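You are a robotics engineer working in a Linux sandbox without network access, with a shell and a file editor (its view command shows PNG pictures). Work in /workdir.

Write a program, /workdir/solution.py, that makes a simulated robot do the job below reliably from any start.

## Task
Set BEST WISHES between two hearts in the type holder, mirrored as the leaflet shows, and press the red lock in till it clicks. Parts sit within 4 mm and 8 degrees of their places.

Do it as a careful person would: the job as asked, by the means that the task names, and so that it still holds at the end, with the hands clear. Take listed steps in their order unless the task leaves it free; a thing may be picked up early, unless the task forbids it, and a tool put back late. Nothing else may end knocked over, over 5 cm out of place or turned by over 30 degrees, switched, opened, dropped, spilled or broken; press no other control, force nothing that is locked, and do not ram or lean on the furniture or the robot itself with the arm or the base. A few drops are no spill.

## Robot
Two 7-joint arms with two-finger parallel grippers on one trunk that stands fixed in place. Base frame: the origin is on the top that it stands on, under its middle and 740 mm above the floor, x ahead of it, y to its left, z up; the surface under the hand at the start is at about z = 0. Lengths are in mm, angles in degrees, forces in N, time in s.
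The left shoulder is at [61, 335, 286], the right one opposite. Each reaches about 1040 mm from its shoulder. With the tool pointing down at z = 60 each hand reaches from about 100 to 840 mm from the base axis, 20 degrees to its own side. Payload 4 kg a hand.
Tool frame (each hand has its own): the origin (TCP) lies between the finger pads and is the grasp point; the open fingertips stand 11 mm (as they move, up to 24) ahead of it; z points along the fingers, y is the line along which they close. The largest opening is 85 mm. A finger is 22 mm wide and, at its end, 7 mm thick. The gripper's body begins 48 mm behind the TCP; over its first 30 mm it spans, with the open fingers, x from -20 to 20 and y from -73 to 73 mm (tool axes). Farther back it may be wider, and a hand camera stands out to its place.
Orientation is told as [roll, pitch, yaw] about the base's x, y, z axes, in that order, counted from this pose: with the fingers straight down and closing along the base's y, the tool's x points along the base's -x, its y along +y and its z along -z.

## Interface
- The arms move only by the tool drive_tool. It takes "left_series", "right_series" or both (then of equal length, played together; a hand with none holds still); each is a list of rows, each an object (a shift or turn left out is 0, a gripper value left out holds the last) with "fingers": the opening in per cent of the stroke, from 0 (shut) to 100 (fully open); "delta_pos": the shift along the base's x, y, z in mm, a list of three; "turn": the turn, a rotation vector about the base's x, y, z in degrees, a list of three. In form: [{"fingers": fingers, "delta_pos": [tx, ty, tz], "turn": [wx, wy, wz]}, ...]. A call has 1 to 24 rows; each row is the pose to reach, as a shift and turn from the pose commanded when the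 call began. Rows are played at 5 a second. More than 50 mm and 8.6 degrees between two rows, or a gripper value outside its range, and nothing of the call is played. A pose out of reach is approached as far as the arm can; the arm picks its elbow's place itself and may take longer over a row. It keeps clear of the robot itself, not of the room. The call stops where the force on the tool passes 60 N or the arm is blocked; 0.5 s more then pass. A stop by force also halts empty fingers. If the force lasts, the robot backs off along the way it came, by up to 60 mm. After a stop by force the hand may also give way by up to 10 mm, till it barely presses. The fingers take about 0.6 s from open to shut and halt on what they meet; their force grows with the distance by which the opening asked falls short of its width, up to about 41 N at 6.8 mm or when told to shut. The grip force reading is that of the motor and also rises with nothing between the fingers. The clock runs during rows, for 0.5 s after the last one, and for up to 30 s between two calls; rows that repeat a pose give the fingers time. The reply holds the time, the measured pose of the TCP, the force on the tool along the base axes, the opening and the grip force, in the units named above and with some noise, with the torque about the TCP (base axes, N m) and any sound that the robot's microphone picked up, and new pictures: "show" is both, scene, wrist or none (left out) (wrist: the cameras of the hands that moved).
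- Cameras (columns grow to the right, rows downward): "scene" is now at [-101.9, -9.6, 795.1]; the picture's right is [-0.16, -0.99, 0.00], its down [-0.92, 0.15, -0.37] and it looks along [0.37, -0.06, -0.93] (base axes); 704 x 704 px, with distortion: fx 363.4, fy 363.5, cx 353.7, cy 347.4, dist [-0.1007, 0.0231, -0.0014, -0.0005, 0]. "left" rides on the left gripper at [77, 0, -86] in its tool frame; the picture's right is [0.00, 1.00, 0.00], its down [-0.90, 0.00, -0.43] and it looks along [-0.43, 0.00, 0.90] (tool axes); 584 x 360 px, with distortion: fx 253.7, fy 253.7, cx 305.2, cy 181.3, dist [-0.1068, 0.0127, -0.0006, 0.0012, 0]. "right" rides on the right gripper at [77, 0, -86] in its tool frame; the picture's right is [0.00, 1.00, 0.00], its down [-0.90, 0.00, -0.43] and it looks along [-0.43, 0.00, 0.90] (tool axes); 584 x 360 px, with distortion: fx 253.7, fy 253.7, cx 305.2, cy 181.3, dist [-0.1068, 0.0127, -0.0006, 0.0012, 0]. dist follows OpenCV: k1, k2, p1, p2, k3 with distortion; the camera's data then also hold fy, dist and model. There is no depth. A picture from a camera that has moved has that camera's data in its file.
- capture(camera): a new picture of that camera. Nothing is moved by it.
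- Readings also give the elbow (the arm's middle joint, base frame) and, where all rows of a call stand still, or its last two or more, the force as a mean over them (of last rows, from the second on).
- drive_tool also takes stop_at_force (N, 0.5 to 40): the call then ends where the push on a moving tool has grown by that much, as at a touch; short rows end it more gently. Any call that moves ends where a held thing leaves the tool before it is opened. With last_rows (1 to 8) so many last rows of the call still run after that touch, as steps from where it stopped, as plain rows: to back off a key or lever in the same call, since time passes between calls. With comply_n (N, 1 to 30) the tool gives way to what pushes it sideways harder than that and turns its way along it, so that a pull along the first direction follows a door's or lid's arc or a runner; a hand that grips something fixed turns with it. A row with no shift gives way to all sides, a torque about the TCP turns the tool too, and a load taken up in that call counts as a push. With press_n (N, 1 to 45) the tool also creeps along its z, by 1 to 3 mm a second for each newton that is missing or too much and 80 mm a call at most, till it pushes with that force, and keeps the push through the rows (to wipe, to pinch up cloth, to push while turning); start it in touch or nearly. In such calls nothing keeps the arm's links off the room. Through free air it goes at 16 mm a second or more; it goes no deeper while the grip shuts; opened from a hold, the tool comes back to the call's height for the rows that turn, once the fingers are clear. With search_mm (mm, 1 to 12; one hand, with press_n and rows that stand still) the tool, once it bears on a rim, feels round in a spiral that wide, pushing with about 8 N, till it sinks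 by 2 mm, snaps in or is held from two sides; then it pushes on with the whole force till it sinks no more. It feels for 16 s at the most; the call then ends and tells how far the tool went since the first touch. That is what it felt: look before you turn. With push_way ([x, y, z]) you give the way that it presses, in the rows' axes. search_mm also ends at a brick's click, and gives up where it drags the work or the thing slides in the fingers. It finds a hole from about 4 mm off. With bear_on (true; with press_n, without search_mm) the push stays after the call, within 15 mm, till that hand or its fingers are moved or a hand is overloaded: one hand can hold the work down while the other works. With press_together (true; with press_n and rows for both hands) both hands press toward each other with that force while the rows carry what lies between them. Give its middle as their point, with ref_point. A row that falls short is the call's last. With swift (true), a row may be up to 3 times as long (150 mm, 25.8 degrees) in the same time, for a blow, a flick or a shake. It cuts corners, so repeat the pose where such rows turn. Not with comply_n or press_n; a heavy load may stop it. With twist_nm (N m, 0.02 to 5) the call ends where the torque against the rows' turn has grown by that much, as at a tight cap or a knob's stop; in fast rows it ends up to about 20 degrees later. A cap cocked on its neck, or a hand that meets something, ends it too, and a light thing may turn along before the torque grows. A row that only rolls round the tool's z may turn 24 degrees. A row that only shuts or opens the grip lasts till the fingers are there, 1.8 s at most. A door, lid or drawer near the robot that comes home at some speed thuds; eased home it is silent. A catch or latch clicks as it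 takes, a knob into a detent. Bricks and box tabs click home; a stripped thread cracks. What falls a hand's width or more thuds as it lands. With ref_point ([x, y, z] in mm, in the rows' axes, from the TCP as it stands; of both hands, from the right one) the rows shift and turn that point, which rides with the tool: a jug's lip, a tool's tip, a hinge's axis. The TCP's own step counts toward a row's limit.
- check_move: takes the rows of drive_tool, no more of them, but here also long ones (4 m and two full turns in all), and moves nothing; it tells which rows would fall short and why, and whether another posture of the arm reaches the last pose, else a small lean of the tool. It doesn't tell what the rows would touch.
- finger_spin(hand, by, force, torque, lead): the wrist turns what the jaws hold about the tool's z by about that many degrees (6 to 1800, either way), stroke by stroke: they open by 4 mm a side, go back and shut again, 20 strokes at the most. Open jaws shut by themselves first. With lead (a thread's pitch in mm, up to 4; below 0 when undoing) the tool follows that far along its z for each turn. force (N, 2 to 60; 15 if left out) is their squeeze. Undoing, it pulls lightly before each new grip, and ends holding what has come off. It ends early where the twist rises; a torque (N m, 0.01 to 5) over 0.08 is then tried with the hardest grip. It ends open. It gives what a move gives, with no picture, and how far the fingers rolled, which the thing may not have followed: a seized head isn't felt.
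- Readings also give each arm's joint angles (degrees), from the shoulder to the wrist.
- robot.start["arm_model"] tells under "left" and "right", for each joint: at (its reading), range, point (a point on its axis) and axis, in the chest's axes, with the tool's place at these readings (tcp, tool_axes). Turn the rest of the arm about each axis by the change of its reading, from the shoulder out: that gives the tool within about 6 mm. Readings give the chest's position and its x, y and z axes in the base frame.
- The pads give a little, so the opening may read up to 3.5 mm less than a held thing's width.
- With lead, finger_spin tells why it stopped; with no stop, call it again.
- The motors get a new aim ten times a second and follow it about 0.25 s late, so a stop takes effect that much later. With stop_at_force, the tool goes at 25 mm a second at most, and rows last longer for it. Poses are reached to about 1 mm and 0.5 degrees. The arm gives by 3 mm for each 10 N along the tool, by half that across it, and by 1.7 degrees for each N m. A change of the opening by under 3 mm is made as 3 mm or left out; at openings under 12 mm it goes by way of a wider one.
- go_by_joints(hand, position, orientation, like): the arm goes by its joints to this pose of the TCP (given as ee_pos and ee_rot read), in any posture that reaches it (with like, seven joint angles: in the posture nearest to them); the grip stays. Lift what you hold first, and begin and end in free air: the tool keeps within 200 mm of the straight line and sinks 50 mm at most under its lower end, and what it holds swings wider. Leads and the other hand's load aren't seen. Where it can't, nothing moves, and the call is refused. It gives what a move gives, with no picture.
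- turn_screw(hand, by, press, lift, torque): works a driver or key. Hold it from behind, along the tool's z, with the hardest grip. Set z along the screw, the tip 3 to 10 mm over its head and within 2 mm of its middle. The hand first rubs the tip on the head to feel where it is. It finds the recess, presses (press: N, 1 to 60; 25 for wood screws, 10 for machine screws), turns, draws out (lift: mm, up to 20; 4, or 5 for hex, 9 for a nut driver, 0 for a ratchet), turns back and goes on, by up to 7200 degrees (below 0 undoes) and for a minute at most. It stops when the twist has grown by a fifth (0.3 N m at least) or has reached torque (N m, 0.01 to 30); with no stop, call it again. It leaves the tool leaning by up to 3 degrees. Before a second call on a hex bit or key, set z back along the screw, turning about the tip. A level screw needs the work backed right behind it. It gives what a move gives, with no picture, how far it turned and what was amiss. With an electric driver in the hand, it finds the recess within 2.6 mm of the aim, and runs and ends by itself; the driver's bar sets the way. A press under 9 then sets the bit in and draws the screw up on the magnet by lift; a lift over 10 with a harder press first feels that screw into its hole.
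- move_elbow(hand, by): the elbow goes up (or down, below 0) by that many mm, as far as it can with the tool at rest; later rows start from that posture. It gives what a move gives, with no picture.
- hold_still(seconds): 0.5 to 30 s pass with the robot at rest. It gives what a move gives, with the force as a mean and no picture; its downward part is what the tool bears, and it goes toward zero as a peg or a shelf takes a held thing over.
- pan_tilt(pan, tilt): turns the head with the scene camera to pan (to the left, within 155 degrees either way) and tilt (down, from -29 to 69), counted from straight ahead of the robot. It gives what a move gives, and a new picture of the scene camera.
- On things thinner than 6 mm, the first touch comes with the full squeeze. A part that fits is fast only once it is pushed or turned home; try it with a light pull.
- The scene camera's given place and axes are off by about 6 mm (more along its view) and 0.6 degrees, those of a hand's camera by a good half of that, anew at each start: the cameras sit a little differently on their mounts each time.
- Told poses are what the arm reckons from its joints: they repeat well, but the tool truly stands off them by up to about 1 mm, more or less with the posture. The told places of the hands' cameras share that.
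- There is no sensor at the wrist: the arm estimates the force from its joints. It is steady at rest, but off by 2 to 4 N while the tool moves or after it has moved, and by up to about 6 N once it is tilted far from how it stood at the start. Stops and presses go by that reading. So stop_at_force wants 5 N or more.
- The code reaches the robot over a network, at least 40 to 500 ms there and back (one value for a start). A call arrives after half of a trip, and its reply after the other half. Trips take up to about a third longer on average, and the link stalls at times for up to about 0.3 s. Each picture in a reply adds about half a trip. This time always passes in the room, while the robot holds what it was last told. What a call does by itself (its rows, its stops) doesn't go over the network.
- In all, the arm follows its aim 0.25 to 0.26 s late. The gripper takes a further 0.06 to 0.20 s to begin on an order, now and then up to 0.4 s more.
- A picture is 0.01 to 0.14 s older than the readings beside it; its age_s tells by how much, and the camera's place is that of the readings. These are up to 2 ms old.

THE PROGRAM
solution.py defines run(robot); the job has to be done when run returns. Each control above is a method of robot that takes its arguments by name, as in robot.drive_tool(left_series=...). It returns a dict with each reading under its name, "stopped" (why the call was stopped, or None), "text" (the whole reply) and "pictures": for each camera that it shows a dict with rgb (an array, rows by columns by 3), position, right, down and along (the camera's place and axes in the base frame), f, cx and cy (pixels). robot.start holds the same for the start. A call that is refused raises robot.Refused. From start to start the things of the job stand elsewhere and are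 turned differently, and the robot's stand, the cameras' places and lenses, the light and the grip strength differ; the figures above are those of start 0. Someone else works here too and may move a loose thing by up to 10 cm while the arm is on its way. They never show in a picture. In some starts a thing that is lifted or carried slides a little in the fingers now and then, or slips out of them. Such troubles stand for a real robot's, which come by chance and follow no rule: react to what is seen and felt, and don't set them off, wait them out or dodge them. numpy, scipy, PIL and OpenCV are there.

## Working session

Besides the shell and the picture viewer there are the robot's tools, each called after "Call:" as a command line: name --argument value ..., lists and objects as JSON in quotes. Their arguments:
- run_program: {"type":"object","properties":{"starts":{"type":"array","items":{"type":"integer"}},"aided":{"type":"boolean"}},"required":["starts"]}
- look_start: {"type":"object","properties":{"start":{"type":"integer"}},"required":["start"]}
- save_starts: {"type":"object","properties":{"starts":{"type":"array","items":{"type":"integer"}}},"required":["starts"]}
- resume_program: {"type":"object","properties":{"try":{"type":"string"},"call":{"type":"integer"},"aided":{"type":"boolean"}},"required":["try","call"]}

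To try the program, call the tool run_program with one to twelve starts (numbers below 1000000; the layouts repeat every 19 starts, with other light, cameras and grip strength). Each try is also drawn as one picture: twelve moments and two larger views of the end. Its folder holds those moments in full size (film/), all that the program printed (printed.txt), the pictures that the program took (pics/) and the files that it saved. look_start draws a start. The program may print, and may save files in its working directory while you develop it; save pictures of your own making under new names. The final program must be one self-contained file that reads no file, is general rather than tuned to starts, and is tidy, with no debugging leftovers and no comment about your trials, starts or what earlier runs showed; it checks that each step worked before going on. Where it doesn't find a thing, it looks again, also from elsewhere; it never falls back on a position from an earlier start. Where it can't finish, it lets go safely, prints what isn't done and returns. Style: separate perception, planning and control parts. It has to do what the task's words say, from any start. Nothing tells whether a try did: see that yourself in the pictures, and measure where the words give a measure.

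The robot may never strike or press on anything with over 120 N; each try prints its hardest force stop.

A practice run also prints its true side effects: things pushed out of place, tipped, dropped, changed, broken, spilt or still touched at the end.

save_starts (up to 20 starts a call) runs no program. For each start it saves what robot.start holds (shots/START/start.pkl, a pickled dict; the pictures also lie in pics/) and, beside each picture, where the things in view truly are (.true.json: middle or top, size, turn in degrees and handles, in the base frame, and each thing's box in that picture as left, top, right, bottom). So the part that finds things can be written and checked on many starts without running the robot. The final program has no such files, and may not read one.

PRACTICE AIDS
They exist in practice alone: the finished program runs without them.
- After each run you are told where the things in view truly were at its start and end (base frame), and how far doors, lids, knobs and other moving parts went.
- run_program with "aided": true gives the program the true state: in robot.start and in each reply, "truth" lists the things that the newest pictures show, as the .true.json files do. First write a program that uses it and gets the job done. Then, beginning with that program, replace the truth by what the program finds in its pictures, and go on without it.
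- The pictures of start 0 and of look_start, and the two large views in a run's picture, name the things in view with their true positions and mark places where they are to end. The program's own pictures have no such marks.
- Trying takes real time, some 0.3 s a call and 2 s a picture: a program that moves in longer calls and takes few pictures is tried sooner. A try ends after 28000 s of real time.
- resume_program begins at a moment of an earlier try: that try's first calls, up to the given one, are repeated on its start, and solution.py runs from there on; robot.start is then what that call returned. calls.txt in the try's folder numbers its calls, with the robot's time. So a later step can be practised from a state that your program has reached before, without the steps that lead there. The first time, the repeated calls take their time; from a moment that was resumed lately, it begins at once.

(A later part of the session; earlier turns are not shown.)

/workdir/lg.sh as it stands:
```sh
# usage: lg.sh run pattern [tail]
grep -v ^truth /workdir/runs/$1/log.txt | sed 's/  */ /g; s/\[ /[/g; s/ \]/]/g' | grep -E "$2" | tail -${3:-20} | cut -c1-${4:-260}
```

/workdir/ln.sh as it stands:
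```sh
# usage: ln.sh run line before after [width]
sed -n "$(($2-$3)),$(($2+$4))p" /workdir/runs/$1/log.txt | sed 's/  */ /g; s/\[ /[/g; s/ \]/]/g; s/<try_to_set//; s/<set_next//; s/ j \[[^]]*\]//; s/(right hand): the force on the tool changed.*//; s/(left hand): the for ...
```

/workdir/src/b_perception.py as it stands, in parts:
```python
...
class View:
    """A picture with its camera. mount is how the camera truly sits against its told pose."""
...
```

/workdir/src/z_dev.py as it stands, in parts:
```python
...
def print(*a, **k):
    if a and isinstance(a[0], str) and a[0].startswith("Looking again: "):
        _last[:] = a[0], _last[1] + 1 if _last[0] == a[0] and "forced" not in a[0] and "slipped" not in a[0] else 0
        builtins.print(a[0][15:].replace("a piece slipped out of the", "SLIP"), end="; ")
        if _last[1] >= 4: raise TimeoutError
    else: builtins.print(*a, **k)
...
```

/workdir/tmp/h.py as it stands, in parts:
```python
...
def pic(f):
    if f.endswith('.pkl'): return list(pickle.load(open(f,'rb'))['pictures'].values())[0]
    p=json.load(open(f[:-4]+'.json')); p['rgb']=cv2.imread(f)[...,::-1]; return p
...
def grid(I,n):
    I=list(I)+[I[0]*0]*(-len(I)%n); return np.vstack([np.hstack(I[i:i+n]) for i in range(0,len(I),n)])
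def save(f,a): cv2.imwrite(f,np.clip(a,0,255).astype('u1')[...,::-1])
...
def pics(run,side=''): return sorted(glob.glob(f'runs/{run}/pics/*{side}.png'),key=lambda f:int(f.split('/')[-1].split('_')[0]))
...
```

Call:
run_program --starts '[19,20,21,22,23,24,25,26,27,28]'

```text
start 19: the program ran to its end; ended at 1077 s after 520 calls; force stops 0; side effects: none; picture: runs/020_start19/film.png
truly, at the start (base frame, mm): type holder middle [409.0, -50.0, 11.0], turned -90.0 degrees; heart type middle [417.0, -284.0, 18.0], turned -115.0 degrees; letter b type middle [200.0, 265.0, 18.0], turned -110.0 degrees; letter e type middle [368.0, -376.0, 18.0], turned -118.0 degrees; letter s type middle [186.0, 214.0, 18.0], turned -101.0 degrees; letter t type middle [393.0, -330.0, 18.0], turned -120.0 degrees; word space middle [214.0, 315.0, 16.0], turned -103.0 degrees; letter w type middle [230.0, 148.0, 18.0], turned -110.0 degrees; letter i type middle [291.0, -394.0, 18.0], turned -118.0 degrees; letter s type middle [272.0, 298.0, 18.0], turned -101.0 degrees; letter h type middle [340.0, -302.0, 18.0], turned -120.0 degrees; letter e type middle [244.0, 198.0, 18.0], turned -103.0 degrees; letter s type middle [364.0, -256.0, 18.0], turned -122.0 degrees; heart type middle [172.0, 164.0, 18.0], turned -106.0 degrees; spring lock middle [344.0, -422.0, 22.0], turned -118.0 degrees; leaflet middle [666.0, 19.0, 133.0], turned -92.0 degrees
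truly, at the end (base frame, mm): type holder middle [410.0, -50.0, 11.0], turned -90.0 degrees; heart type middle [372.0, 22.0, 24.0], turned -90.0 degrees; letter b type middle [373.0, -130.0, 24.0], turned -90.0 degrees; letter e type middle [372.0, -7.0, 24.0], turned -90.0 degrees; letter s type middle [372.0, -35.0, 24.0], turned -90.0 degrees; letter t type middle [372.0, -90.0, 24.0], turned -90.0 degrees; word space middle [372.0, -77.0, 22.0], turned -90.0 degrees; letter w type middle [372.0, -61.0, 24.0], turned -90.0 degrees; letter i type middle [372.0, -46.0, 24.0], turned -90.0 degrees; letter s type middle [372.0, -104.0, 24.0], turned -90.0 degrees; letter h type middle [372.0, -21.0, 24.0], turned -90.0 degrees; letter e type middle [373.0, -117.0, 24.0], turned -90.0 degrees; letter s type middle [372.0, 6.0, 24.0], turned -90.0 degrees; heart type middle [373.0, -146.0, 24.0], turned -90.0 degrees; spring lock middle [372.0, 41.0, 28.0], turned -90.0 degrees; letter o type middle [315.0, -348.0, 18.0], turned -120.0 degrees
[6 t=310] the W is not where it was; [13 t=664] the lock did not find the slot's rim; (put 0) [14 t=787] the lock did not click; [14 t=857] the lock did not click; [14 t=929] the lock did not click; [14 t=1000] the lock did not click; [14 t=1071] the lock did not click; Not done: pressing the lock home; checking the finished line.
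time limit
t 1076

start 20: the program ran to its end; ended at 581 s after 304 calls; force stops 0; side effects: none; picture: runs/020_start20/film.png
truly, at the start (base frame, mm): type holder middle [412.0, -74.0, 11.0], turned -99.0 degrees; heart type middle [403.0, -318.0, 18.0], turned -94.0 degrees; letter b type middle [210.0, 236.0, 18.0], turned -98.0 degrees; letter e type middle [391.0, -421.0, 18.0], turned -97.0 degrees; letter s type middle [207.0, 184.0, 18.0], turned -89.0 degrees; letter t type middle [397.0, -369.0, 18.0], turned -99.0 degrees; word space middle [214.0, 288.0, 16.0], turned -91.0 degrees; letter w type middle [263.0, 128.0, 18.0], turned -98.0 degrees; letter i type middle [325.0, -466.0, 18.0], turned -97.0 degrees; letter s type middle [274.0, 284.0, 18.0], turned -89.0 degrees; letter h type middle [337.0, -362.0, 18.0], turned -99.0 degrees; letter e type middle [267.0, 180.0, 18.0], turned -91.0 degrees; letter s type middle [343.0, -311.0, 18.0], turned -101.0 degrees; heart type middle [203.0, 133.0, 18.0], turned -94.0 degrees; spring lock middle [384.0, -473.0, 22.0], turned -97.0 degrees; leaflet middle [645.0, 14.0, 133.0], turned -91.0 degrees
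truly, at the end (base frame, mm): type holder middle [412.0, -75.0, 11.0], turned -99.0 degrees; heart type middle [386.0, 3.0, 24.0], turned -99.0 degrees; letter b type middle [362.0, -147.0, 24.0], turned -99.0 degrees; letter e type middle [381.0, -25.0, 24.0], turned -99.0 degrees; letter s type middle [377.0, -54.0, 24.0], turned -99.0 degrees; letter t type middle [368.0, -108.0, 24.0], turned -99.0 degrees; word space middle [370.0, -95.0, 22.0], turned -99.0 degrees; letter w type middle [373.0, -79.0, 24.0], turned -99.0 degrees; letter i type middle [375.0, -64.0, 24.0], turned -99.0 degrees; letter s type middle [366.0, -122.0, 24.0], turned -99.0 degrees; letter h type middle [379.0, -39.0, 24.0], turned -99.0 degrees; letter e type middle [364.0, -134.0, 24.0], turned -99.0 degrees; letter s type middle [383.0, -13.0, 24.0], turned -99.0 degrees; heart type middle [359.0, -163.0, 24.0], turned -99.0 degrees; spring lock middle [389.0, 25.0, 28.0], turned -99.0 degrees; letter o type middle [331.0, -414.0, 18.0], turned -99.0 degrees
The line is set and the lock has clicked.
t 580

start 21: the program ran to its end; ended at 1112 s after 584 calls; force stops 0; side effects: none; picture: runs/020_start21/film.png
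truly, at the start (base frame, mm): type holder middle [277.0, 31.0, 11.0], turned -123.0 degrees; heart type middle [319.0, -199.0, 18.0], turned -87.0 degrees; letter b type middle [368.0, 354.0, 18.0], turned -87.0 degrees; letter e type middle [320.0, -303.0, 18.0], turned -90.0 degrees; letter s type middle [374.0, 302.0, 18.0], turned -78.0 degrees; letter t type middle [320.0, -251.0, 18.0], turned -92.0 degrees; word space middle [361.0, 406.0, 16.0], turned -80.0 degrees; letter w type middle [439.0, 258.0, 18.0], turned -87.0 degrees; letter i type middle [260.0, -356.0, 18.0], turned -90.0 degrees; letter s type middle [421.0, 413.0, 18.0], turned -78.0 degrees; letter h type middle [260.0, -252.0, 18.0], turned -92.0 degrees; letter e type middle [433.0, 309.0, 18.0], turned -80.0 degrees; letter s type middle [259.0, -200.0, 18.0], turned -94.0 degrees; heart type middle [380.0, 251.0, 18.0], turned -83.0 degrees; spring lock middle [320.0, -355.0, 22.0], turned -90.0 degrees; letter a type middle [427.0, 361.0, 18.0], turned -78.0 degrees
truly, at the end (base frame, mm): type holder middle [207.0, 84.0, 11.0], turned -124.0 degrees; heart type middle [215.0, 165.0, 24.0], turned -123.0 degrees; letter b type middle [132.0, 39.0, 24.0], turned -124.0 degrees; letter e type middle [200.0, 142.0, 24.0], turned -124.0 degrees; letter s type middle [146.0, 60.0, 24.0], turned -124.0 degrees; letter t type middle [154.0, 72.0, 24.0], turned -124.0 degrees; word space middle [161.0, 83.0, 22.0], turned -124.0 degrees; letter w type middle [170.0, 96.0, 24.0], turned -124.0 degrees; letter i type middle [178.0, 109.0, 24.0], turned -124.0 degrees; letter s type middle [206.0, 152.0, 24.0], turned -124.0 degrees; letter h type middle [192.0, 130.0, 24.0], turned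 -124.0 degrees; letter e type middle [139.0, 50.0, 24.0], turned -124.0 degrees; letter s type middle [184.0, 118.0, 24.0], turned -124.0 degrees; heart type middle [123.0, 25.0, 24.0], turned -124.0 degrees; spring lock middle [228.0, 184.0, 28.0], turned -123.0 degrees; letter a type middle [427.0, 361.0, 18.0], turned -78.0 degrees
[0 t=41] the left camera's views of the holder do not agree; [3 t=263] SLIP left hand; (put 0) [11 t=703] SLIP left hand; (put 63) (put 0) The line is set and the lock has clicked.
t 1112

start 22: the program ran to its end; ended at 1491 s after 671 calls; force stops 0; side effects: none; picture: runs/020_start22/film.png
truly, at the start (base frame, mm): type holder middle [324.0, -29.0, 11.0], turned -41.0 degrees; heart type middle [367.0, -230.0, 18.0], turned -82.0 degrees; letter b type middle [277.0, 301.0, 18.0], turned -93.0 degrees; letter e type middle [376.0, -334.0, 18.0], turned -85.0 degrees; letter s type middle [278.0, 249.0, 18.0], turned -84.0 degrees; letter t type middle [372.0, -282.0, 18.0], turned -87.0 degrees; word space middle [276.0, 353.0, 16.0], turned -86.0 degrees; letter w type middle [338.0, 198.0, 18.0], turned -93.0 degrees; letter i type middle [321.0, -391.0, 18.0], turned -85.0 degrees; letter s type middle [336.0, 354.0, 18.0], turned -84.0 degrees; letter h type middle [312.0, -287.0, 18.0], turned -87.0 degrees; letter e type middle [338.0, 250.0, 18.0], turned -86.0 degrees; letter s type middle [307.0, -235.0, 18.0], turned -89.0 degrees; heart type middle [278.0, 197.0, 18.0], turned -89.0 degrees; spring lock middle [381.0, -385.0, 22.0], turned -85.0 degrees; leaflet middle [644.0, -123.0, 133.0], turned -86.0 degrees
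truly, at the end (base frame, mm): type holder middle [324.0, -29.0, 11.0], turned -40.0 degrees; heart type middle [244.0, -11.0, 24.0], turned -41.0 degrees; letter b type middle [359.0, -109.0, 24.0], turned -40.0 degrees; letter e type middle [349.0, -101.0, 24.0], turned -40.0 degrees; letter s type middle [287.0, -48.0, 24.0], turned -40.0 degrees; letter t type middle [330.0, -83.0, 24.0], turned -40.0 degrees; word space middle [319.0, -75.0, 22.0], turned -40.0 degrees; letter w type middle [307.0, -65.0, 24.0], turned -40.0 degrees; letter i type middle [296.0, -55.0, 24.0], turned -40.0 degrees; letter s type middle [340.0, -93.0, 24.0], turned -40.0 degrees; letter h type middle [276.0, -39.0, 24.0], turned -40.0 degrees; letter e type middle [266.0, -30.0, 24.0], turned -40.0 degrees; letter s type middle [256.0, -21.0, 24.0], turned -41.0 degrees; heart type middle [372.0, -120.0, 24.0], turned -40.0 degrees; spring lock middle [227.0, 4.0, 28.0], turned -41.0 degrees; letter o type middle [316.0, -339.0, 18.0], turned -87.0 degrees
[2 t=199] the E is not where it was; (put 15) [5 t=538] SLIP right hand; (put 15) (misjudged 21 19.9) (put 63) [10 t=1074] SLIP right hand; (put 63) The line is set and the lock has clicked.
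t 1491

start 23: the program ran to its end; ended at 1210 s after 534 calls; force stops 0; side effects: none; picture: runs/020_start23/film.png
truly, at the start (base frame, mm): type holder middle [349.0, -98.0, 11.0], turned -178.0 degrees; heart type middle [263.0, -320.0, 18.0], turned -50.0 degrees; letter b type middle [381.0, 197.0, 18.0], turned -73.0 degrees; letter e type middle [325.0, -404.0, 18.0], turned -53.0 degrees; letter s type middle [400.0, 148.0, 18.0], turned -64.0 degrees; letter t type middle [294.0, -362.0, 18.0], turned -55.0 degrees; word space middle [362.0, 245.0, 16.0], turned -66.0 degrees; letter w type middle [474.0, 121.0, 18.0], turned -73.0 degrees; letter i type middle [308.0, -481.0, 18.0], turned -53.0 degrees; letter s type middle [418.0, 267.0, 18.0], turned -64.0 degrees; letter h type middle [246.0, -398.0, 18.0], turned -55.0 degrees; letter e type middle [456.0, 170.0, 18.0], turned -66.0 degrees; letter s type middle [214.0, -356.0, 18.0], turned -57.0 degrees; heart type middle [418.0, 100.0, 18.0], turned -69.0 degrees; spring lock middle [356.0, -445.0, 22.0], turned -53.0 degrees; leaflet middle [667.0, -192.0, 133.0], turned -90.0 degrees
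truly, at the end (base frame, mm): type holder middle [350.0, -98.0, 11.0], turned -178.0 degrees; heart type middle [421.0, -57.0, 24.0], turned -178.0 degrees; letter b type middle [269.0, -62.0, 24.0], turned -178.0 degrees; letter e type middle [392.0, -58.0, 24.0], turned -178.0 degrees; letter s type middle [363.0, -59.0, 24.0], turned -178.0 degrees; letter t type middle [308.0, -61.0, 24.0], turned -178.0 degrees; word space middle [321.0, -61.0, 22.0], turned -178.0 degrees; letter w type middle [337.0, -60.0, 24.0], turned -178.0 degrees; letter i type middle [352.0, -59.0, 24.0], turned -178.0 degrees; letter s type middle [294.0, -62.0, 24.0], turned -178.0 degrees; letter h type middle [378.0, -59.0, 24.0], turned -178.0 degrees; letter e type middle [282.0, -62.0, 24.0], turned -178.0 degrees; letter s type middle [405.0, -58.0, 24.0], turned -178.0 degrees; heart type middle [252.0, -63.0, 24.0], turned -178.0 degrees; spring lock middle [443.0, -57.0, 28.0], turned -178.0 degrees; letter o type middle [277.0, -440.0, 18.0], turned -55.0 degrees
(put 15) [8 t=531] SLIP right hand; (put 63) (put 15) The line is set and the lock has clicked.
t 1209

start 24: the program ran to its end; ended at 690 s after 371 calls; force stops 0; side effects: none; picture: runs/020_start24/film.png
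truly, at the start (base frame, mm): type holder middle [363.0, -79.0, 11.0], turned 178.0 degrees; heart type middle [295.0, -244.0, 18.0], turned -58.0 degrees; letter b type middle [331.0, 189.0, 18.0], turned -110.0 degrees; letter e type middle [345.0, -335.0, 18.0], turned -61.0 degrees; letter s type middle [317.0, 139.0, 18.0], turned -101.0 degrees; letter t type middle [320.0, -290.0, 18.0], turned -63.0 degrees; word space middle [345.0, 239.0, 16.0], turned -103.0 degrees; letter w type middle [360.0, 72.0, 18.0], turned -110.0 degrees; letter i type middle [318.0, -410.0, 18.0], turned -61.0 degrees; letter s type middle [402.0, 222.0, 18.0], turned -101.0 degrees; letter h type middle [267.0, -319.0, 18.0], turned -63.0 degrees; letter e type middle [374.0, 122.0, 18.0], turned -103.0 degrees; letter s type middle [242.0, -273.0, 18.0], turned -65.0 degrees; heart type middle [302.0, 88.0, 18.0], turned -106.0 degrees; spring lock middle [370.0, -381.0, 22.0], turned -61.0 degrees; type case middle [306.0, -327.0, 6.0], turned -61.0 degrees
truly, at the end (base frame, mm): type holder middle [363.0, -80.0, 11.0], turned 178.0 degrees; heart type middle [436.0, -43.0, 24.0], turned 178.0 degrees; letter b type middle [285.0, -39.0, 24.0], turned 178.0 degrees; letter e type middle [408.0, -43.0, 24.0], turned 178.0 degrees; letter s type middle [379.0, -42.0, 24.0], turned 178.0 degrees; letter t type middle [324.0, -41.0, 24.0], turned 178.0 degrees; word space middle [337.0, -41.0, 22.0], turned 178.0 degrees; letter w type middle [353.0, -42.0, 24.0], turned 178.0 degrees; letter i type middle [368.0, -42.0, 24.0], turned 178.0 degrees; letter s type middle [310.0, -40.0, 24.0], turned 178.0 degrees; letter h type middle [394.0, -42.0, 24.0], turned 178.0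 degrees; letter e type middle [298.0, -40.0, 24.0], turned 178.0 degrees; letter s type middle [420.0, -43.0, 24.0], turned 178.0 degrees; heart type middle [268.0, -39.0, 24.0], turned 178.0 degrees; spring lock middle [459.0, -44.0, 28.0], turned 178.0 degrees; letter o type middle [292.0, -364.0, 18.0], turned -63.0 degrees
[14 t=618] the lock is not seen in its place; The line is set and the lock has clicked.
t 690

start 25: the program ran to its end; ended at 4042 s after 1960 calls; force stops 0; side effects: none; picture: runs/020_start25/film.png
truly, at the start (base frame, mm): type holder middle [213.0, -66.0, 11.0], turned 12.0 degrees; heart type middle [308.0, -251.0, 18.0], turned -89.0 degrees; letter b type middle [325.0, 279.0, 18.0], turned -110.0 degrees; letter e type middle [304.0, -355.0, 18.0], turned -92.0 degrees; letter s type middle [311.0, 229.0, 18.0], turned -101.0 degrees; letter t type middle [306.0, -303.0, 18.0], turned -94.0 degrees; word space middle [339.0, 329.0, 16.0], turned -103.0 degrees; letter w type middle [355.0, 163.0, 18.0], turned -110.0 degrees; letter i type middle [242.0, -405.0, 18.0], turned -92.0 degrees; letter s type middle [397.0, 313.0, 18.0], turned -101.0 degrees; letter h type middle [246.0, -301.0, 18.0], turned -94.0 degrees; letter e type middle [369.0, 213.0, 18.0], turned -103.0 degrees; letter s type middle [248.0, -249.0, 18.0], turned -96.0 degrees; heart type middle [297.0, 179.0, 18.0], turned -106.0 degrees; spring lock middle [302.0, -407.0, 22.0], turned -92.0 degrees; letter a type middle [383.0, 263.0, 18.0], turned -101.0 degrees
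truly, at the end (base frame, mm): type holder middle [213.0, -66.0, 11.0], turned 12.0 degrees; heart type middle [314.0, -84.0, 24.0], turned 12.0 degrees; letter b type middle [298.0, -87.0, 24.0], turned 12.0 degrees; letter e type middle [285.0, -90.0, 24.0], turned 12.0 degrees; letter s type middle [260.0, 100.0, 12.0], turned 30.0 degrees; letter t type middle [306.0, -303.0, 18.0], turned -94.0 degrees; word space middle [339.0, 329.0, 16.0], turned -103.0 degrees; letter w type middle [355.0, 163.0, 18.0], turned -110.0 degrees; letter i type middle [242.0, -405.0, 18.0], turned -92.0 degrees; letter s type middle [397.0, 313.0, 18.0], turned -101.0 degrees; letter h type middle [246.0, -301.0, 18.0], turned -94.0 degrees; letter e type middle [369.0, 213.0, 18.0], turned -103.0 degrees; letter s type middle [248.0, -249.0, 18.0], turned -96.0 degrees; heart type middle [180.0, 180.0, 12.0], turned -150.0 degrees; spring lock middle [302.0, -407.0, 22.0], turned -92.0 degrees; letter o type middle [244.0, -353.0, 18.0], turned -94.0 degrees
[0 t=97] a type case is not where it was; (put 0) [0 t=499] a type case is not where it was; [0 t=535] a type case is not where it was; (put 0) [0 t=861] a type case is not where it was; (put 0) [1 t=1478] the heart is not seen in its place; [1 t=1500] a type case is not where it was; [1 t=1537] a type case is not where it was; (put 0) [3 t=2213] SLIP left hand; (put 0) (put 63) (put 0) (put 0) (put 0) Not done: setting S, T, word space, W, I, S, H, E, S, heart, lock; pressing the lock home; checking the finished line.
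time limit
t 4041

start 26: the program ran to its end; ended at 663 s after 355 calls; force stops 0; side effects: none; picture: runs/020_start26/film.png
truly, at the start (base frame, mm): type holder middle [291.0, -35.0, 11.0], turned -146.0 degrees; heart type middle [374.0, -227.0, 18.0], turned -69.0 degrees; letter b type middle [185.0, 282.0, 18.0], turned -89.0 degrees; letter e type middle [406.0, -326.0, 18.0], turned -72.0 degrees; letter s type middle [189.0, 230.0, 18.0], turned -80.0 degrees; letter t type middle [390.0, -277.0, 18.0], turned -74.0 degrees; word space middle [181.0, 334.0, 16.0], turned -82.0 degrees; letter w type middle [253.0, 183.0, 18.0], turned -89.0 degrees; letter i type middle [365.0, -394.0, 18.0], turned -72.0 degrees; letter s type middle [240.0, 339.0, 18.0], turned -80.0 degrees; letter h type middle [333.0, -295.0, 18.0], turned -74.0 degrees; letter e type middle [249.0, 235.0, 18.0], turned -82.0 degrees; letter s type middle [317.0, -246.0, 18.0], turned -76.0 degrees; heart type middle [193.0, 178.0, 18.0], turned -85.0 degrees; spring lock middle [422.0, -375.0, 22.0], turned -72.0 degrees; type case middle [370.0, -311.0, 6.0], turned -72.0 degrees
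truly, at the end (base frame, mm): type holder middle [291.0, -35.0, 11.0], turned -146.0 degrees; heart type middle [330.0, 37.0, 24.0], turned -146.0 degrees; letter b type middle [204.0, -48.0, 24.0], turned -146.0 degrees; letter e type middle [306.0, 21.0, 24.0], turned -146.0 degrees; letter s type middle [225.0, -34.0, 24.0], turned -146.0 degrees; letter t type middle [237.0, -26.0, 24.0], turned -146.0 degrees; word space middle [248.0, -19.0, 22.0], turned -146.0 degrees; letter w type middle [261.0, -10.0, 24.0], turned -146.0 degrees; letter i type middle [273.0, -1.0, 24.0], turned -146.0 degrees; letter s type middle [282.0, 5.0, 24.0], turned -146.0 degrees; letter h type middle [294.0, 13.0, 24.0], turned -146.0 degrees; letter e type middle [215.0, -41.0, 24.0], turned -146.0 degrees; letter s type middle [316.0, 28.0, 24.0], turned -146.0 degrees; heart type middle [190.0, -58.0, 24.0], turned -146.0 degrees; spring lock middle [348.0, 49.0, 28.0], turned -146.0 degrees; letter o type middle [349.0, -345.0, 18.0], turned -74.0 degrees
(put 0) The line is set and the lock has clicked.
t 662

start 27: the program ran to its end; ended at 720 s after 355 calls; force stops 0; side effects: none; picture: runs/020_start27/film.png
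truly, at the start (base frame, mm): type holder middle [272.0, 73.0, 11.0], turned -25.0 degrees; heart type middle [342.0, -155.0, 18.0], turned -86.0 degrees; letter b type middle [441.0, 379.0, 18.0], turned -95.0 degrees; letter e type middle [343.0, -259.0, 18.0], turned -89.0 degrees; letter s type middle [440.0, 327.0, 18.0], turned -86.0 degrees; letter t type middle [342.0, -207.0, 18.0], turned -91.0 degrees; word space middle [442.0, 431.0, 16.0], turned -88.0 degrees; letter w type middle [499.0, 274.0, 18.0], turned -95.0 degrees; letter i type middle [283.0, -312.0, 18.0], turned -89.0 degrees; letter s type middle [502.0, 430.0, 18.0], turned -86.0 degrees; letter h type middle [282.0, -208.0, 18.0], turned -91.0 degrees; letter e type middle [500.0, 326.0, 18.0], turned -88.0 degrees; letter s type middle [282.0, -156.0, 18.0], turned -93.0 degrees; heart type middle [439.0, 275.0, 18.0], turned -91.0 degrees; spring lock middle [343.0, -311.0, 22.0], turned -89.0 degrees; letter a type middle [501.0, 378.0, 18.0], turned -86.0 degrees
truly, at the end (base frame, mm): type holder middle [272.0, 73.0, 11.0], turned -25.0 degrees; heart type middle [342.0, -2.0, 24.0], turned -25.0 degrees; letter b type middle [328.0, 5.0, 24.0], turned -25.0 degrees; letter e type middle [316.0, 11.0, 24.0], turned -25.0 degrees; letter s type middle [205.0, 63.0, 24.0], turned -25.0 degrees; letter t type middle [292.0, 22.0, 24.0], turned -25.0 degrees; word space middle [280.0, 28.0, 22.0], turned -25.0 degrees; letter w type middle [266.0, 34.0, 24.0], turned -25.0 degrees; letter i type middle [252.0, 41.0, 24.0], turned -25.0 degrees; letter s type middle [242.0, 45.0, 24.0], turned -25.0 degrees; letter h type middle [229.0, 51.0, 24.0], turned -25.0 degrees;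 letter e type middle [216.0, 57.0, 24.0], turned -25.0 degrees; letter s type middle [305.0, 16.0, 24.0], turned -25.0 degrees; heart type middle [190.0, 70.0, 24.0], turned -25.0 degrees; spring lock middle [170.0, 79.0, 28.0], turned -25.0 degrees; letter a type middle [501.0, 378.0, 18.0], turned -86.0 degrees
[4 t=262] the T is not where it was; The line is set and the lock has clicked.
t 719

start 28: the program ran to its end; ended at 721 s after 372 calls; force stops 0; side effects: none; picture: runs/020_start28/film.png
truly, at the start (base frame, mm): type holder middle [332.0, 31.0, 11.0], turned 1.0 degrees; heart type middle [350.0, -162.0, 18.0], turned -68.0 degrees; letter b type middle [210.0, 293.0, 18.0], turned -68.0 degrees; letter e type middle [384.0, -261.0, 18.0], turned -71.0 degrees; letter s type middle [233.0, 246.0, 18.0], turned -59.0 degrees; letter t type middle [367.0, -211.0, 18.0], turned -73.0 degrees; word space middle [187.0, 340.0, 16.0], turned -61.0 degrees; letter w type middle [310.0, 227.0, 18.0], turned -68.0 degrees; letter i type middle [344.0, -329.0, 18.0], turned -71.0 degrees; letter s type middle [240.0, 366.0, 18.0], turned -59.0 degrees; letter h type middle [310.0, -231.0, 18.0], turned -73.0 degrees; letter e type middle [287.0, 273.0, 18.0], turned -61.0 degrees; letter s type middle [294.0, -182.0, 18.0], turned -75.0 degrees; heart type middle [256.0, 200.0, 18.0], turned -64.0 degrees; spring lock middle [401.0, -310.0, 22.0], turned -71.0 degrees; leaflet middle [609.0, -41.0, 133.0], turned -93.0 degrees
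truly, at the end (base frame, mm): type holder middle [332.0, 31.0, 11.0], turned 1.0 degrees; heart type middle [260.0, -8.0, 24.0], turned 1.0 degrees; letter b type middle [412.0, -5.0, 24.0], turned 1.0 degrees; letter e type middle [289.0, -8.0, 24.0], turned 1.0 degrees; letter s type middle [387.0, -6.0, 24.0], turned 1.0 degrees; letter t type middle [373.0, -6.0, 24.0], turned 1.0 degrees; word space middle [360.0, -7.0, 22.0], turned 1.0 degrees; letter w type middle [344.0, -7.0, 24.0], turned 1.0 degrees; letter i type middle [329.0, -7.0, 24.0], turned 1.0 degrees; letter s type middle [276.0, -8.0, 24.0], turned 1.0 degrees; letter h type middle [303.0, -8.0, 24.0], turned 1.0 degrees; letter e type middle [399.0, -6.0, 24.0], turned 1.0 degrees; letter s type middle [318.0, -7.0, 24.0], turned 1.0 degrees; heart type middle [429.0, -5.0, 24.0], turned 1.0 degrees; spring lock middle [238.0, -9.0, 28.0], turned 1.0 degrees; letter a type middle [264.0, 320.0, 18.0], turned -59.0 degrees
(put 15) The line is set and the lock has clicked.
t 720
```

```bash
cd /workdir; grep -n TROUBLE runs/020_start19/log.txt | head -3; n=$(grep -n "TROUBLE 13" runs/020_start19/log.txt | head -1 | cut -d: -f1); sh ln.sh 020_start19 $n 14 6 | grep -vE 'holder|arrive|look'; echo;  n=$(grep -n "TROUBLE 14" runs/020_start19/log.txt | head -1 | cut -d: -f1); sh ln.sh 020_start19 $n 38 0 | grep -vE 'holder \[|arrive'; echo; sh lg.sh 020_start25 'TROUBLE|found|STOCK|FALLEN' 1000 230 | head -22
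```

```text
174:TROUBLE 6 the W is not where it was
371:TROUBLE 13 the lock did not find the slot's rim
432:TROUBLE 14 the lock did not click
STEP done set_next 13
 piece pick lock 0.98 d [-0.04 -0.2 0.] [0. 0. -1.63] inH [371.19 -32.52 6. -28.65]
 645.6 r feel_to<take<pick 14 [346.2 -420.1 40.2 -117.8] err [-0.03 -0.17 0.2] F [-0.5 -0.3 0.5] w 36.0 {'stop_at_force': 9} 
 647.6 r set_jaws<take<pick 4 [346.4 -420.2 40.3 -117.8] err [0.17 -0.27 0.3] F [0. -0.7 0.5] w 20.8 
 660.0 r feel_to<insert 7 [371.7 47.7 61.1 -89.] err [-0.12 -0.78 -0.2] F [0.8 -0.8 -0.7] w 20.8 {'stop_at_force': 9} 
 664.4 r insert 15 [376. 44.7 49.5 -89.53] err [1.6 0.21 1.05] F [2.6 1.8 1.6] w 20.8 {'stop_at_force': 7} 
TROUBLE 13 the lock did not find the slot's rim
STEP done set_next 13
 677.9 r feel_to<put_down<let_go 15 [346.1 -420.3 45.7 -117.5] err [-0.13 -0.37 -0.3] F [1. -1. -0.7] w 20.8 {'stop_at_force': 9} 
 680.4 r touch<put_down<let_go 8 [345.9 -419.7 40.4 -117.5] err [-0.33 0.23 3.4] F [0. -1.3 0.4] w 20.8 {'stop_at_force': 6} ["stopped in row 8 
 682.3 r set_jaws<release<put_down 4 [345.9 -419.7 40.4 -117.5] err [0. 0. 0.] F [0.5 -1.1 0.1] w 30.1 

STOCK 13 missing {}
STEP done w 13
 look right pick 96
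 piece pick lock 0.975 d [0.1 0.18 0.] [0. 0. 0.64] inH [371.31 -29.79 6. -28.16]
 724.9 r feel_to<take<pick 15 [347.4 -419.6 40.2 -118.2] err [0.54 -0.04 0.2] F [0.1 -1.8 0.1] w 36.0 {'stop_at_force': 9} 
 726.9 r set_jaws<take<pick 4 [347.3 -419.6 40.1 -117.7] err [0.44 -0.04 0.1] F [0.6 -1.9 0.3] w 20.8 
 look right confirm_holder<insert 97
 739.5 r feel_to<insert 7 [372.2 49.7 61. -89.6] err [0.49 0.43 -0.1] F [-0.3 -2.2 -0.3] w 20.8 {'stop_at_force': 9} 
 look right confirm_holder<insert 98
 743.4 r insert 15 [374.4 45.2 53.2 -90.4] err [0.22 0.4 4.95] F [0.3 -0.7 1.8] w 20.8 {'stop_at_force': 7} ["stopped in row 13 
 746.7 r insert 13 [371.4 45.7 47.5 -89.9] err [-0.26 -0.6 0.75] F [0.4 -1.3 0.4] w 20.8 {'stop_at_force': 14} 
 748.5 r set_jaws<release<insert 4 [371.6 46.1 46.8 -89.9] err [-0.06 -0.2 0.05] F [0.5 -1. -0.1] w 30.1 
 look right insert 99
 piece stands_in_place lock 0.98 d [1.84 0.3 0.] [0. 0. -0.27] inH [-92.56 0.3 12. -0.27]
STEP done set_next 14
 look right look_from<look_over<survey_holder 100
 look right look_from<look_over<survey_holder 101
 spot [371.43 -50.27 0. -90.]
 piece stands_in_place word space 0.838 d [0.37 0.1 0.] [0. 0. -1.25] inH [27.27 0.1 12. -1.25]
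 piece stands_in_place lock 0.892 d [1.41 -0.19 0.] [0. 0. 0.13] inH [-92.99 -0.19 12. 0.13]
 764.1 r go_to_rest<use<press_lock 18 [349.8 -490. 340.1 -110.1] err [-0.2 0. 0.1] F [0.6 -0.3 -0.8] w 70.1 
 JOINTS right None [-19.8, 2.8, 9.9, 97.6, -0.5, 79.7, 99.7]
 775.2 l touch<press<press_lock 16 [371.5 44.6 69.1 90.7] err [-0.29 -0.11 5.1] F [0.5 -1.3 0.2] w 0.0 {'stop_at_force': 6} ["stopped in row 16 
 777.5 l press<press_lock<attempt 8 [372.3 44.1 67.7 90.6] err [0.8 -0.5 -1.4] F [-3.4 1.8 14.8] w 0.0 {'press_n': 15} 
 779.9 l press<press_lock<attempt 8 [372.3 44.1 67.6 90.6] err [0.8 -0.5 -1.5] F [-5.6 3.8 25.7] w 0.0 {'press_n': 25} 
 782.3 l press<press_lock<attempt 8 [372.3 44.1 67.6 90.6] err [0.8 -0.5 -1.5] F [-7.7 4.4 36.3] w 0.0 {'press_n': 35} 
 784.7 l press<press_lock<attempt 8 [372.4 44. 67.6 90.5] err [0.9 -0.6 -1.5] F [-9.4 6.2 45.1] w 0.0 {'press_n': 45} 
 786.7 l press<press_lock<attempt 6 [372.1 45. 91.6 90.7] err [0.6 0.4 -22.5] F [0.1 -0.6 0.2] w 0.0 
TROUBLE 14 the lock did not click

TROUBLE 0 a type case is not where it was
 found [('word space', [340.0, 329.0, 6.0, 77.0], 0.986), ('S', [397.0, 313.0, 6.0, 81.0], 0.921)]
 found [('heart', [308.0, -250.0, 6.0, -89.0], 0.992), ('lock', [302.0, -406.0, 6.0, 86.0], 0.983), ('O', [244.0, -352.0, 6.0, 70.0], 0.983), ('T', [306.0, -302.0, 6.0, -94.0], 0.98), ('H', [246.0, -300.0, 6.0, 86.0], 0.973), ('E'
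 found []
 FALLEN 5 ['heart', 'B', 'E', 'S', 'W', 'A'] [334. 276. 15.] -> ('B', [325.8, 279.5, 17.1], 'zaxis', [0.0, -0.0, 1.0], 69, 0.91, False) []
 found [('heart', [319.0, 230.0, 6.0, 75.0], 0.85)]
 FALLEN 5 ['heart', 'E', 'S', 'W', 'A'] [316. 232. 15.] -> ('S', [311.7, 229.3, 17.1], 'zaxis', [0.0, 0.0, 1.0], -100, 0.92, False) []
 found [('W', [356.0, 164.0, 6.0, -109.0], 0.88)]
 FALLEN 5 ['heart', 'E', 'W', 'A'] [359. 171. 15.] -> ('W', [355.6, 163.7, 17.1], 'zaxis', [0.0, 0.0, 1.0], -109, 0.88, True) []
 found [('heart', [306.0, 188.0, 6.0, -3.0], 0.803)]
 FALLEN 5 ['heart', 'E', 'A'] [301. 186. 15.] -> ('heart', [297.8, 179.5, 17.1], 'zaxis', [0.0, -0.0, 1.0], 75, 0.75, False) []
 found [('E', [369.0, 213.0, 6.0, -102.0], 0.862)]
 FALLEN 5 ['E', 'A'] [374. 211. 15.] -> ('E', [369.4, 212.8, 17.1], 'zaxis', [0.0, 0.0, 1.0], -102, 0.86, True) []
 found []
 FALLEN 5 ['A'] [385. 259. 15.] -> ('A', [383.7, 263.4, 17.1], 'zaxis', [-0.0, 0.0, 1.0], -100, 0.86, False) []
STOCK 0 missing {}
TROUBLE 0 a type case is not where it was
TROUBLE 0 a type case is not where it was
 found [('word space', [340.0, 329.0, 6.0, 77.0], 0.986), ('W', [356.0, 163.0, 6.0, -109.0], 0.945), ('S', [397.0, 313.0, 6.0, -100.0], 0.939), ('A', [384.0, 263.0, 6.0, -100.0], 0.914)]
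 found [('heart', [308.0, -250.0, 6.0, -90.0], 0.991), ('O', [244.0, -352.0, 6.0, 100.0], 0.98), ('lock', [302.0, -406.0, 6.0, 88.0], 0.98), ('T', [306.0, -303.0, 6.0, -94.0], 0.975), ('H', [246.0, -300.0, 6.0, -94.0], 0.97), ('E'
 found [('S', [312.0, 230.0, 6.0, 81.0], 0.915)]
 FALLEN 5 ['heart', 'B', 'E', 'S', 'A'] [310. 226. 15.] -> ('S', [311.7, 229.8, 17.1], 'zaxis', [0.0, 0.0, 1.0], 81, 0.91, True) []
```

View /workdir/runs/020_start25/film.png

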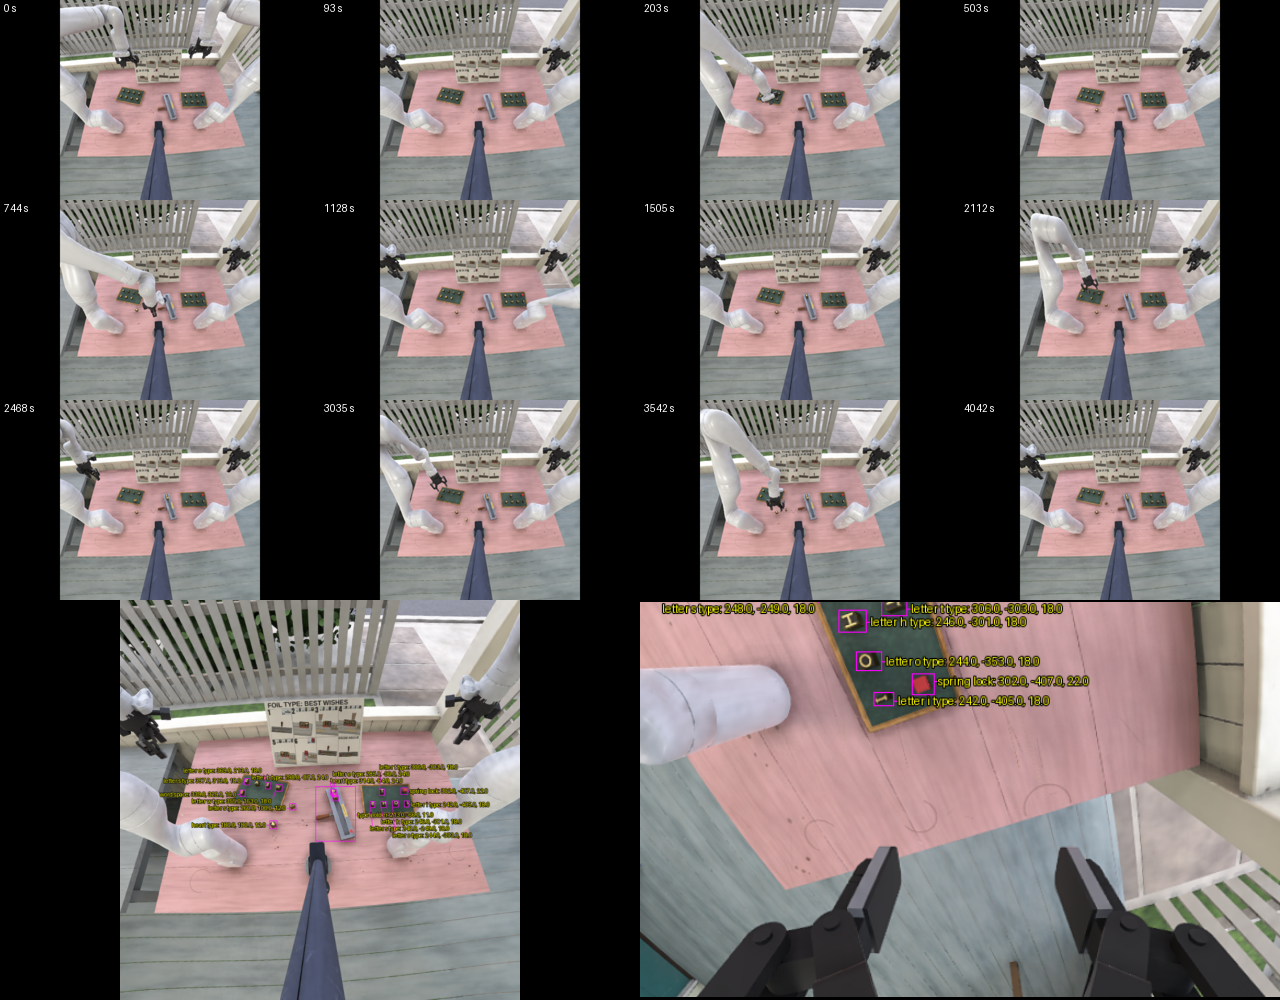

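```bash
cd /workdir && sh lg.sh 020_start25 'look .*survey_case' 1000 100 | head -5; cat > tmp/d1.py <<'E'
from h import *
r='020_start25'; fs=[f for f in pics(r) if not f.split('/')[-1].startswith('000')]
ns=[int(l.split()[-1]) for l in open(f'runs/{r}/log.txt') if re.match(r'\s*look .*survey_case',l)][:3]
I=[]
for n in ns:
    v=View(pic(fs[n-1])); I+=[v.rgb[::-1,::-1],np.dstack([v.gold*2+40]*3)[::-1,::-1]]
save('tmp/a.png',grid(I,2))
E
python3 tmp/d1.py
```

```text
 look left look_from<look_over<survey_case 12
 look left look_from<look_over<survey_case 16
 look right look_from<look_over<survey_case 17
 look left look_from<look_over<survey_case 58
 look left look_from<look_over<survey_case 62
```

View /workdir/tmp/a.png

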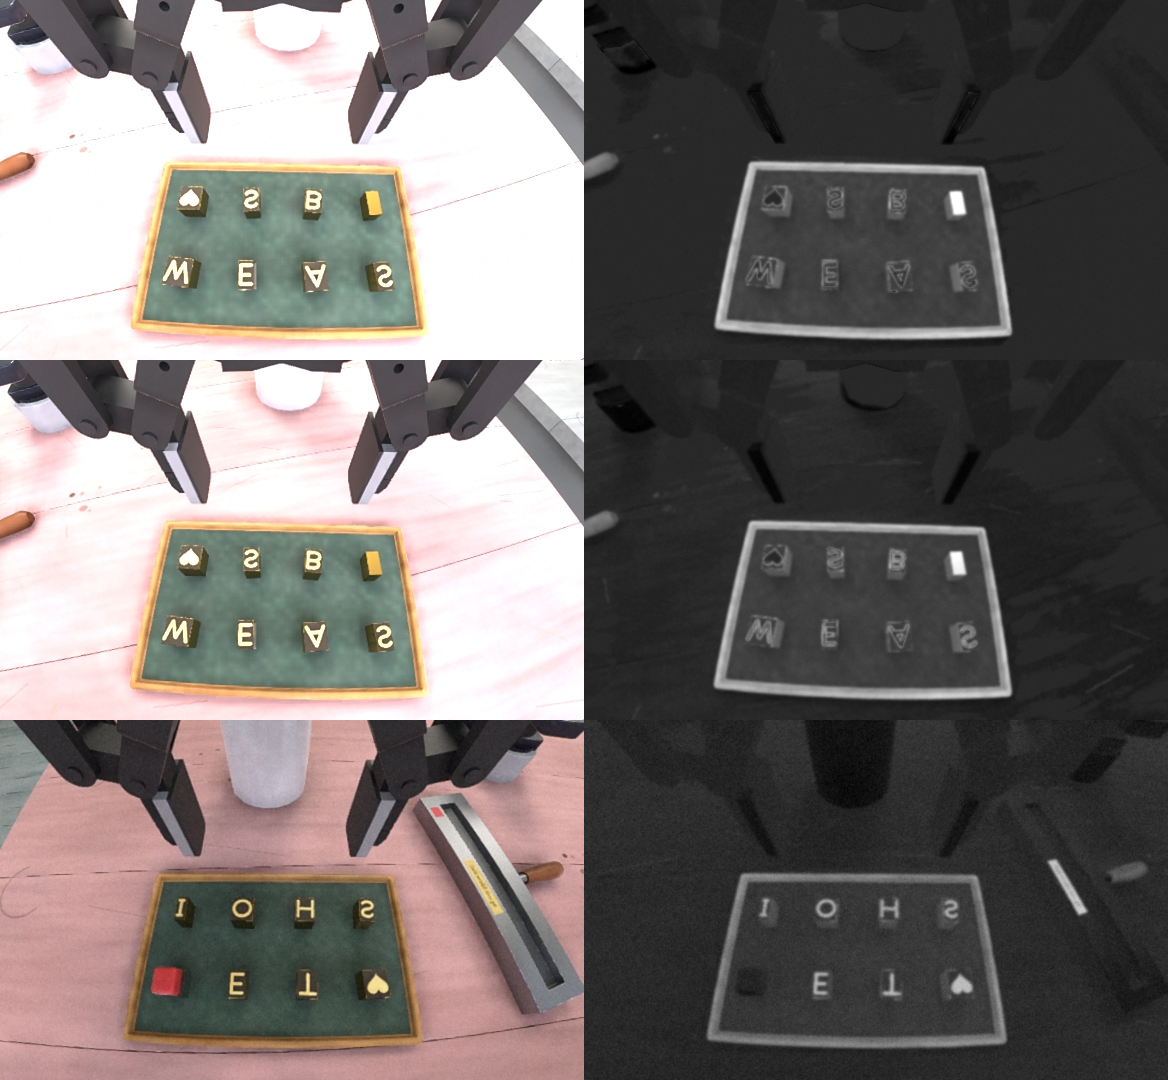

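Call:
save_starts --starts '[1000,1001,1002,1003,1004,1005,1006,1007,1008,1009,1010,1011,1012,1013,1014,1015,1016,1017,1018,1019]'

```text
shots/1000: start.pkl, pics/000_scene.true.json, pics/000_right.true.json, pics/000_left.true.json
shots/1001: start.pkl, pics/000_scene.true.json, pics/000_right.true.json, pics/000_left.true.json
shots/1002: start.pkl, pics/000_scene.true.json, pics/000_right.true.json, pics/000_left.true.json
shots/1003: start.pkl, pics/000_scene.true.json, pics/000_right.true.json, pics/000_left.true.json
shots/1004: start.pkl, pics/000_scene.true.json, pics/000_right.true.json, pics/000_left.true.json
shots/1005: start.pkl, pics/000_scene.true.json, pics/000_right.true.json, pics/000_left.true.json
shots/1006: start.pkl, pics/000_scene.true.json, pics/000_right.true.json, pics/000_left.true.json
shots/1007: start.pkl, pics/000_scene.true.json, pics/000_right.true.json, pics/000_left.true.json
shots/1008: start.pkl, pics/000_scene.true.json, pics/000_right.true.json, pics/000_left.true.json
shots/1009: start.pkl, pics/000_scene.true.json, pics/000_right.true.json, pics/000_left.true.json
shots/1010: start.pkl, pics/000_scene.true.json, pics/000_right.true.json, pics/000_left.true.json
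shots/1011: start.pkl, pics/000_scene.true.json, pics/000_right.true.json, pics/000_left.true.json
shots/1012: start.pkl, pics/000_scene.true.json, pics/000_right.true.json, pics/000_left.true.json
shots/1013: start.pkl, pics/000_scene.true.json, pics/000_right.true.json, pics/000_left.true.json
shots/1014: start.pkl, pics/000_scene.true.json, pics/000_right.true.json, pics/000_left.true.json
shots/1015: start.pkl, pics/000_scene.true.json, pics/000_right.true.json, pics/000_left.true.json
shots/1016: start.pkl, pics/000_scene.true.json, pics/000_right.true.json, pics/000_left.true.json
shots/1017: start.pkl, pics/000_scene.true.json, pics/000_right.true.json, pics/000_left.true.json
shots/1018: start.pkl, pics/000_scene.true.json, pics/000_right.true.json, pics/000_left.true.json
shots/1019: start.pkl, pics/000_scene.true.json, pics/000_right.true.json, pics/000_left.true.json
```

Call:
save_starts --starts '[1020,1021,1022,1023,1024,1025,1026,1027,1028,1029,1030,1031,1032,1033,1034,1035,1036,1037,1038,1039]'

```text
shots/1020: start.pkl, pics/000_scene.true.json, pics/000_right.true.json, pics/000_left.true.json
shots/1021: start.pkl, pics/000_scene.true.json, pics/000_right.true.json, pics/000_left.true.json
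shots/1022: start.pkl, pics/000_scene.true.json, pics/000_right.true.json, pics/000_left.true.json
shots/1023: start.pkl, pics/000_scene.true.json, pics/000_right.true.json, pics/000_left.true.json
shots/1024: start.pkl, pics/000_scene.true.json, pics/000_right.true.json, pics/000_left.true.json
shots/1025: start.pkl, pics/000_scene.true.json, pics/000_right.true.json, pics/000_left.true.json
shots/1026: start.pkl, pics/000_scene.true.json, pics/000_right.true.json, pics/000_left.true.json
shots/1027: start.pkl, pics/000_scene.true.json, pics/000_right.true.json, pics/000_left.true.json
shots/1028: start.pkl, pics/000_scene.true.json, pics/000_right.true.json, pics/000_left.true.json
shots/1029: start.pkl, pics/000_scene.true.json, pics/000_right.true.json, pics/000_left.true.json
shots/1030: start.pkl, pics/000_scene.true.json, pics/000_right.true.json, pics/000_left.true.json
shots/1031: start.pkl, pics/000_scene.true.json, pics/000_right.true.json, pics/000_left.true.json
shots/1032: start.pkl, pics/000_scene.true.json, pics/000_right.true.json, pics/000_left.true.json
shots/1033: start.pkl, pics/000_scene.true.json, pics/000_right.true.json, pics/000_left.true.json
shots/1034: start.pkl, pics/000_scene.true.json, pics/000_right.true.json, pics/000_left.true.json
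shots/1035: start.pkl, pics/000_scene.true.json, pics/000_right.true.json, pics/000_left.true.json
shots/1036: start.pkl, pics/000_scene.true.json, pics/000_right.true.json, pics/000_left.true.json
shots/1037: start.pkl, pics/000_scene.true.json, pics/000_right.true.json, pics/000_left.true.json
shots/1038: start.pkl, pics/000_scene.true.json, pics/000_right.true.json, pics/000_left.true.json
shots/1039: start.pkl, pics/000_scene.true.json, pics/000_right.true.json, pics/000_left.true.json
```

```bash
cd /workdir && cat > tmp/d2.py <<'E'
from h import *
R=[]
for f in sorted(glob.glob('shots/*/pics/000_*.png')+glob.glob('runs/020*/pics/000_*.png')):
    a=cv2.imread(f); R.append((f.split('/')[1].split('start')[-1],f.split('_')[-1][:-4],int(a.mean()),round(float((a.min(2)>245).mean()),2),f))
for cam in('scene','left','right'):
    S=sorted([r for r in R if r[1]==cam],key=lambda r:r[2]); print(cam,len(S),[(s[0],s[2],s[3]) for s in S[:4]+S[len(S)//2:len(S)//2+1]+S[-5:]])
# brightness through runs
for r in sorted(glob.glob('runs/020*')):
    o=[]
    for side in('left','right'):
        m=[int(cv2.imread(f).mean()) for f in pics(r[5:],side)[:12]]; o.append(m)
    print(r[-2:],*o)
E
python3 tmp/d2.py; ls runs/020_start25/pics | head -8
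```

```text
scene 69 [('10', 107, 0.0), ('1031', 108, 0.0), ('1037', 113, 0.0), ('1034', 114, 0.0), ('1019', 138, 0.03), ('1025', 163, 0.02), ('1018', 166, 0.03), ('1027', 170, 0.02), ('21', 171, 0.03), ('25', 173, 0.04)]
left 69 [('1031', 95, 0.0), ('1032', 106, 0.0), ('10', 108, 0.0), ('1037', 108, 0.0), ('1024', 129, 0.0), ('24', 153, 0.01), ('1014', 156, 0.02), ('1026', 159, 0.01), ('1027', 177, 0.01), ('25', 196, 0.24)]
right 69 [('10', 91, 0.0), ('1037', 91, 0.0), ('1005', 94, 0.0), ('1013', 97, 0.0), ('6', 124, 0.01), ('1020', 157, 0.04), ('1006', 161, 0.02), ('1035', 169, 0.03), ('21', 172, 0.02), ('1026', 181, 0.09)]
19 [110, 105, 110, 96, 101, 111, 108, 95, 94, 101, 88, 108] [127, 116, 108, 116, 114, 114, 123, 104, 103, 91, 121, 118]
20 [130, 109, 110, 116, 104, 108] [126, 102, 103, 102, 104, 115, 111, 106, 95, 83, 109, 114]
21 [139, 127, 144, 154, 158, 141, 141, 149, 149, 142, 135, 143] [172, 168, 174, 174, 174, 168, 170, 163, 156, 159, 138, 135]
22 [114, 130, 112, 108, 105, 113, 104, 110, 110, 105, 104, 102] [126, 123, 119, 123, 109, 116, 129, 111, 116, 101, 114, 123]
23 [131, 125, 128, 122, 130, 126, 130, 120, 136, 131, 135, 104] [142, 134, 141, 136, 132, 147, 143, 126, 122, 116, 145, 139]
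24 [153, 129, 137, 146, 143, 140, 139, 120, 138, 121, 104, 142] [118, 117, 124, 122, 109, 125, 120, 120, 121, 114, 103, 108]
25 [196, 194, 200, 209, 189, 202, 193, 190, 192, 187, 177, 182] [142, 148, 133, 151, 154, 138, 144, 144, 144, 126, 129, 136]
26 [123, 111, 111, 120, 93, 119, 111, 132, 107, 111, 121, 114] [121, 128, 114, 104, 110, 124, 102, 123, 95, 87, 114, 104]
27 [127, 127, 133, 127, 129, 118, 129, 120, 111, 95, 123, 125] [112, 116, 110, 119, 125, 111, 116, 107, 103, 120, 121, 87]
28 [112, 101, 96, 89, 90, 95, 77, 76, 101, 99, 94, 103] [113, 111, 122, 115, 108, 112, 107, 111, 122, 121, 104, 106]
000_left.json
000_left.png
000_right.json
000_right.png
000_scene.json
000_scene.png
006_scene.json
006_scene.png
```

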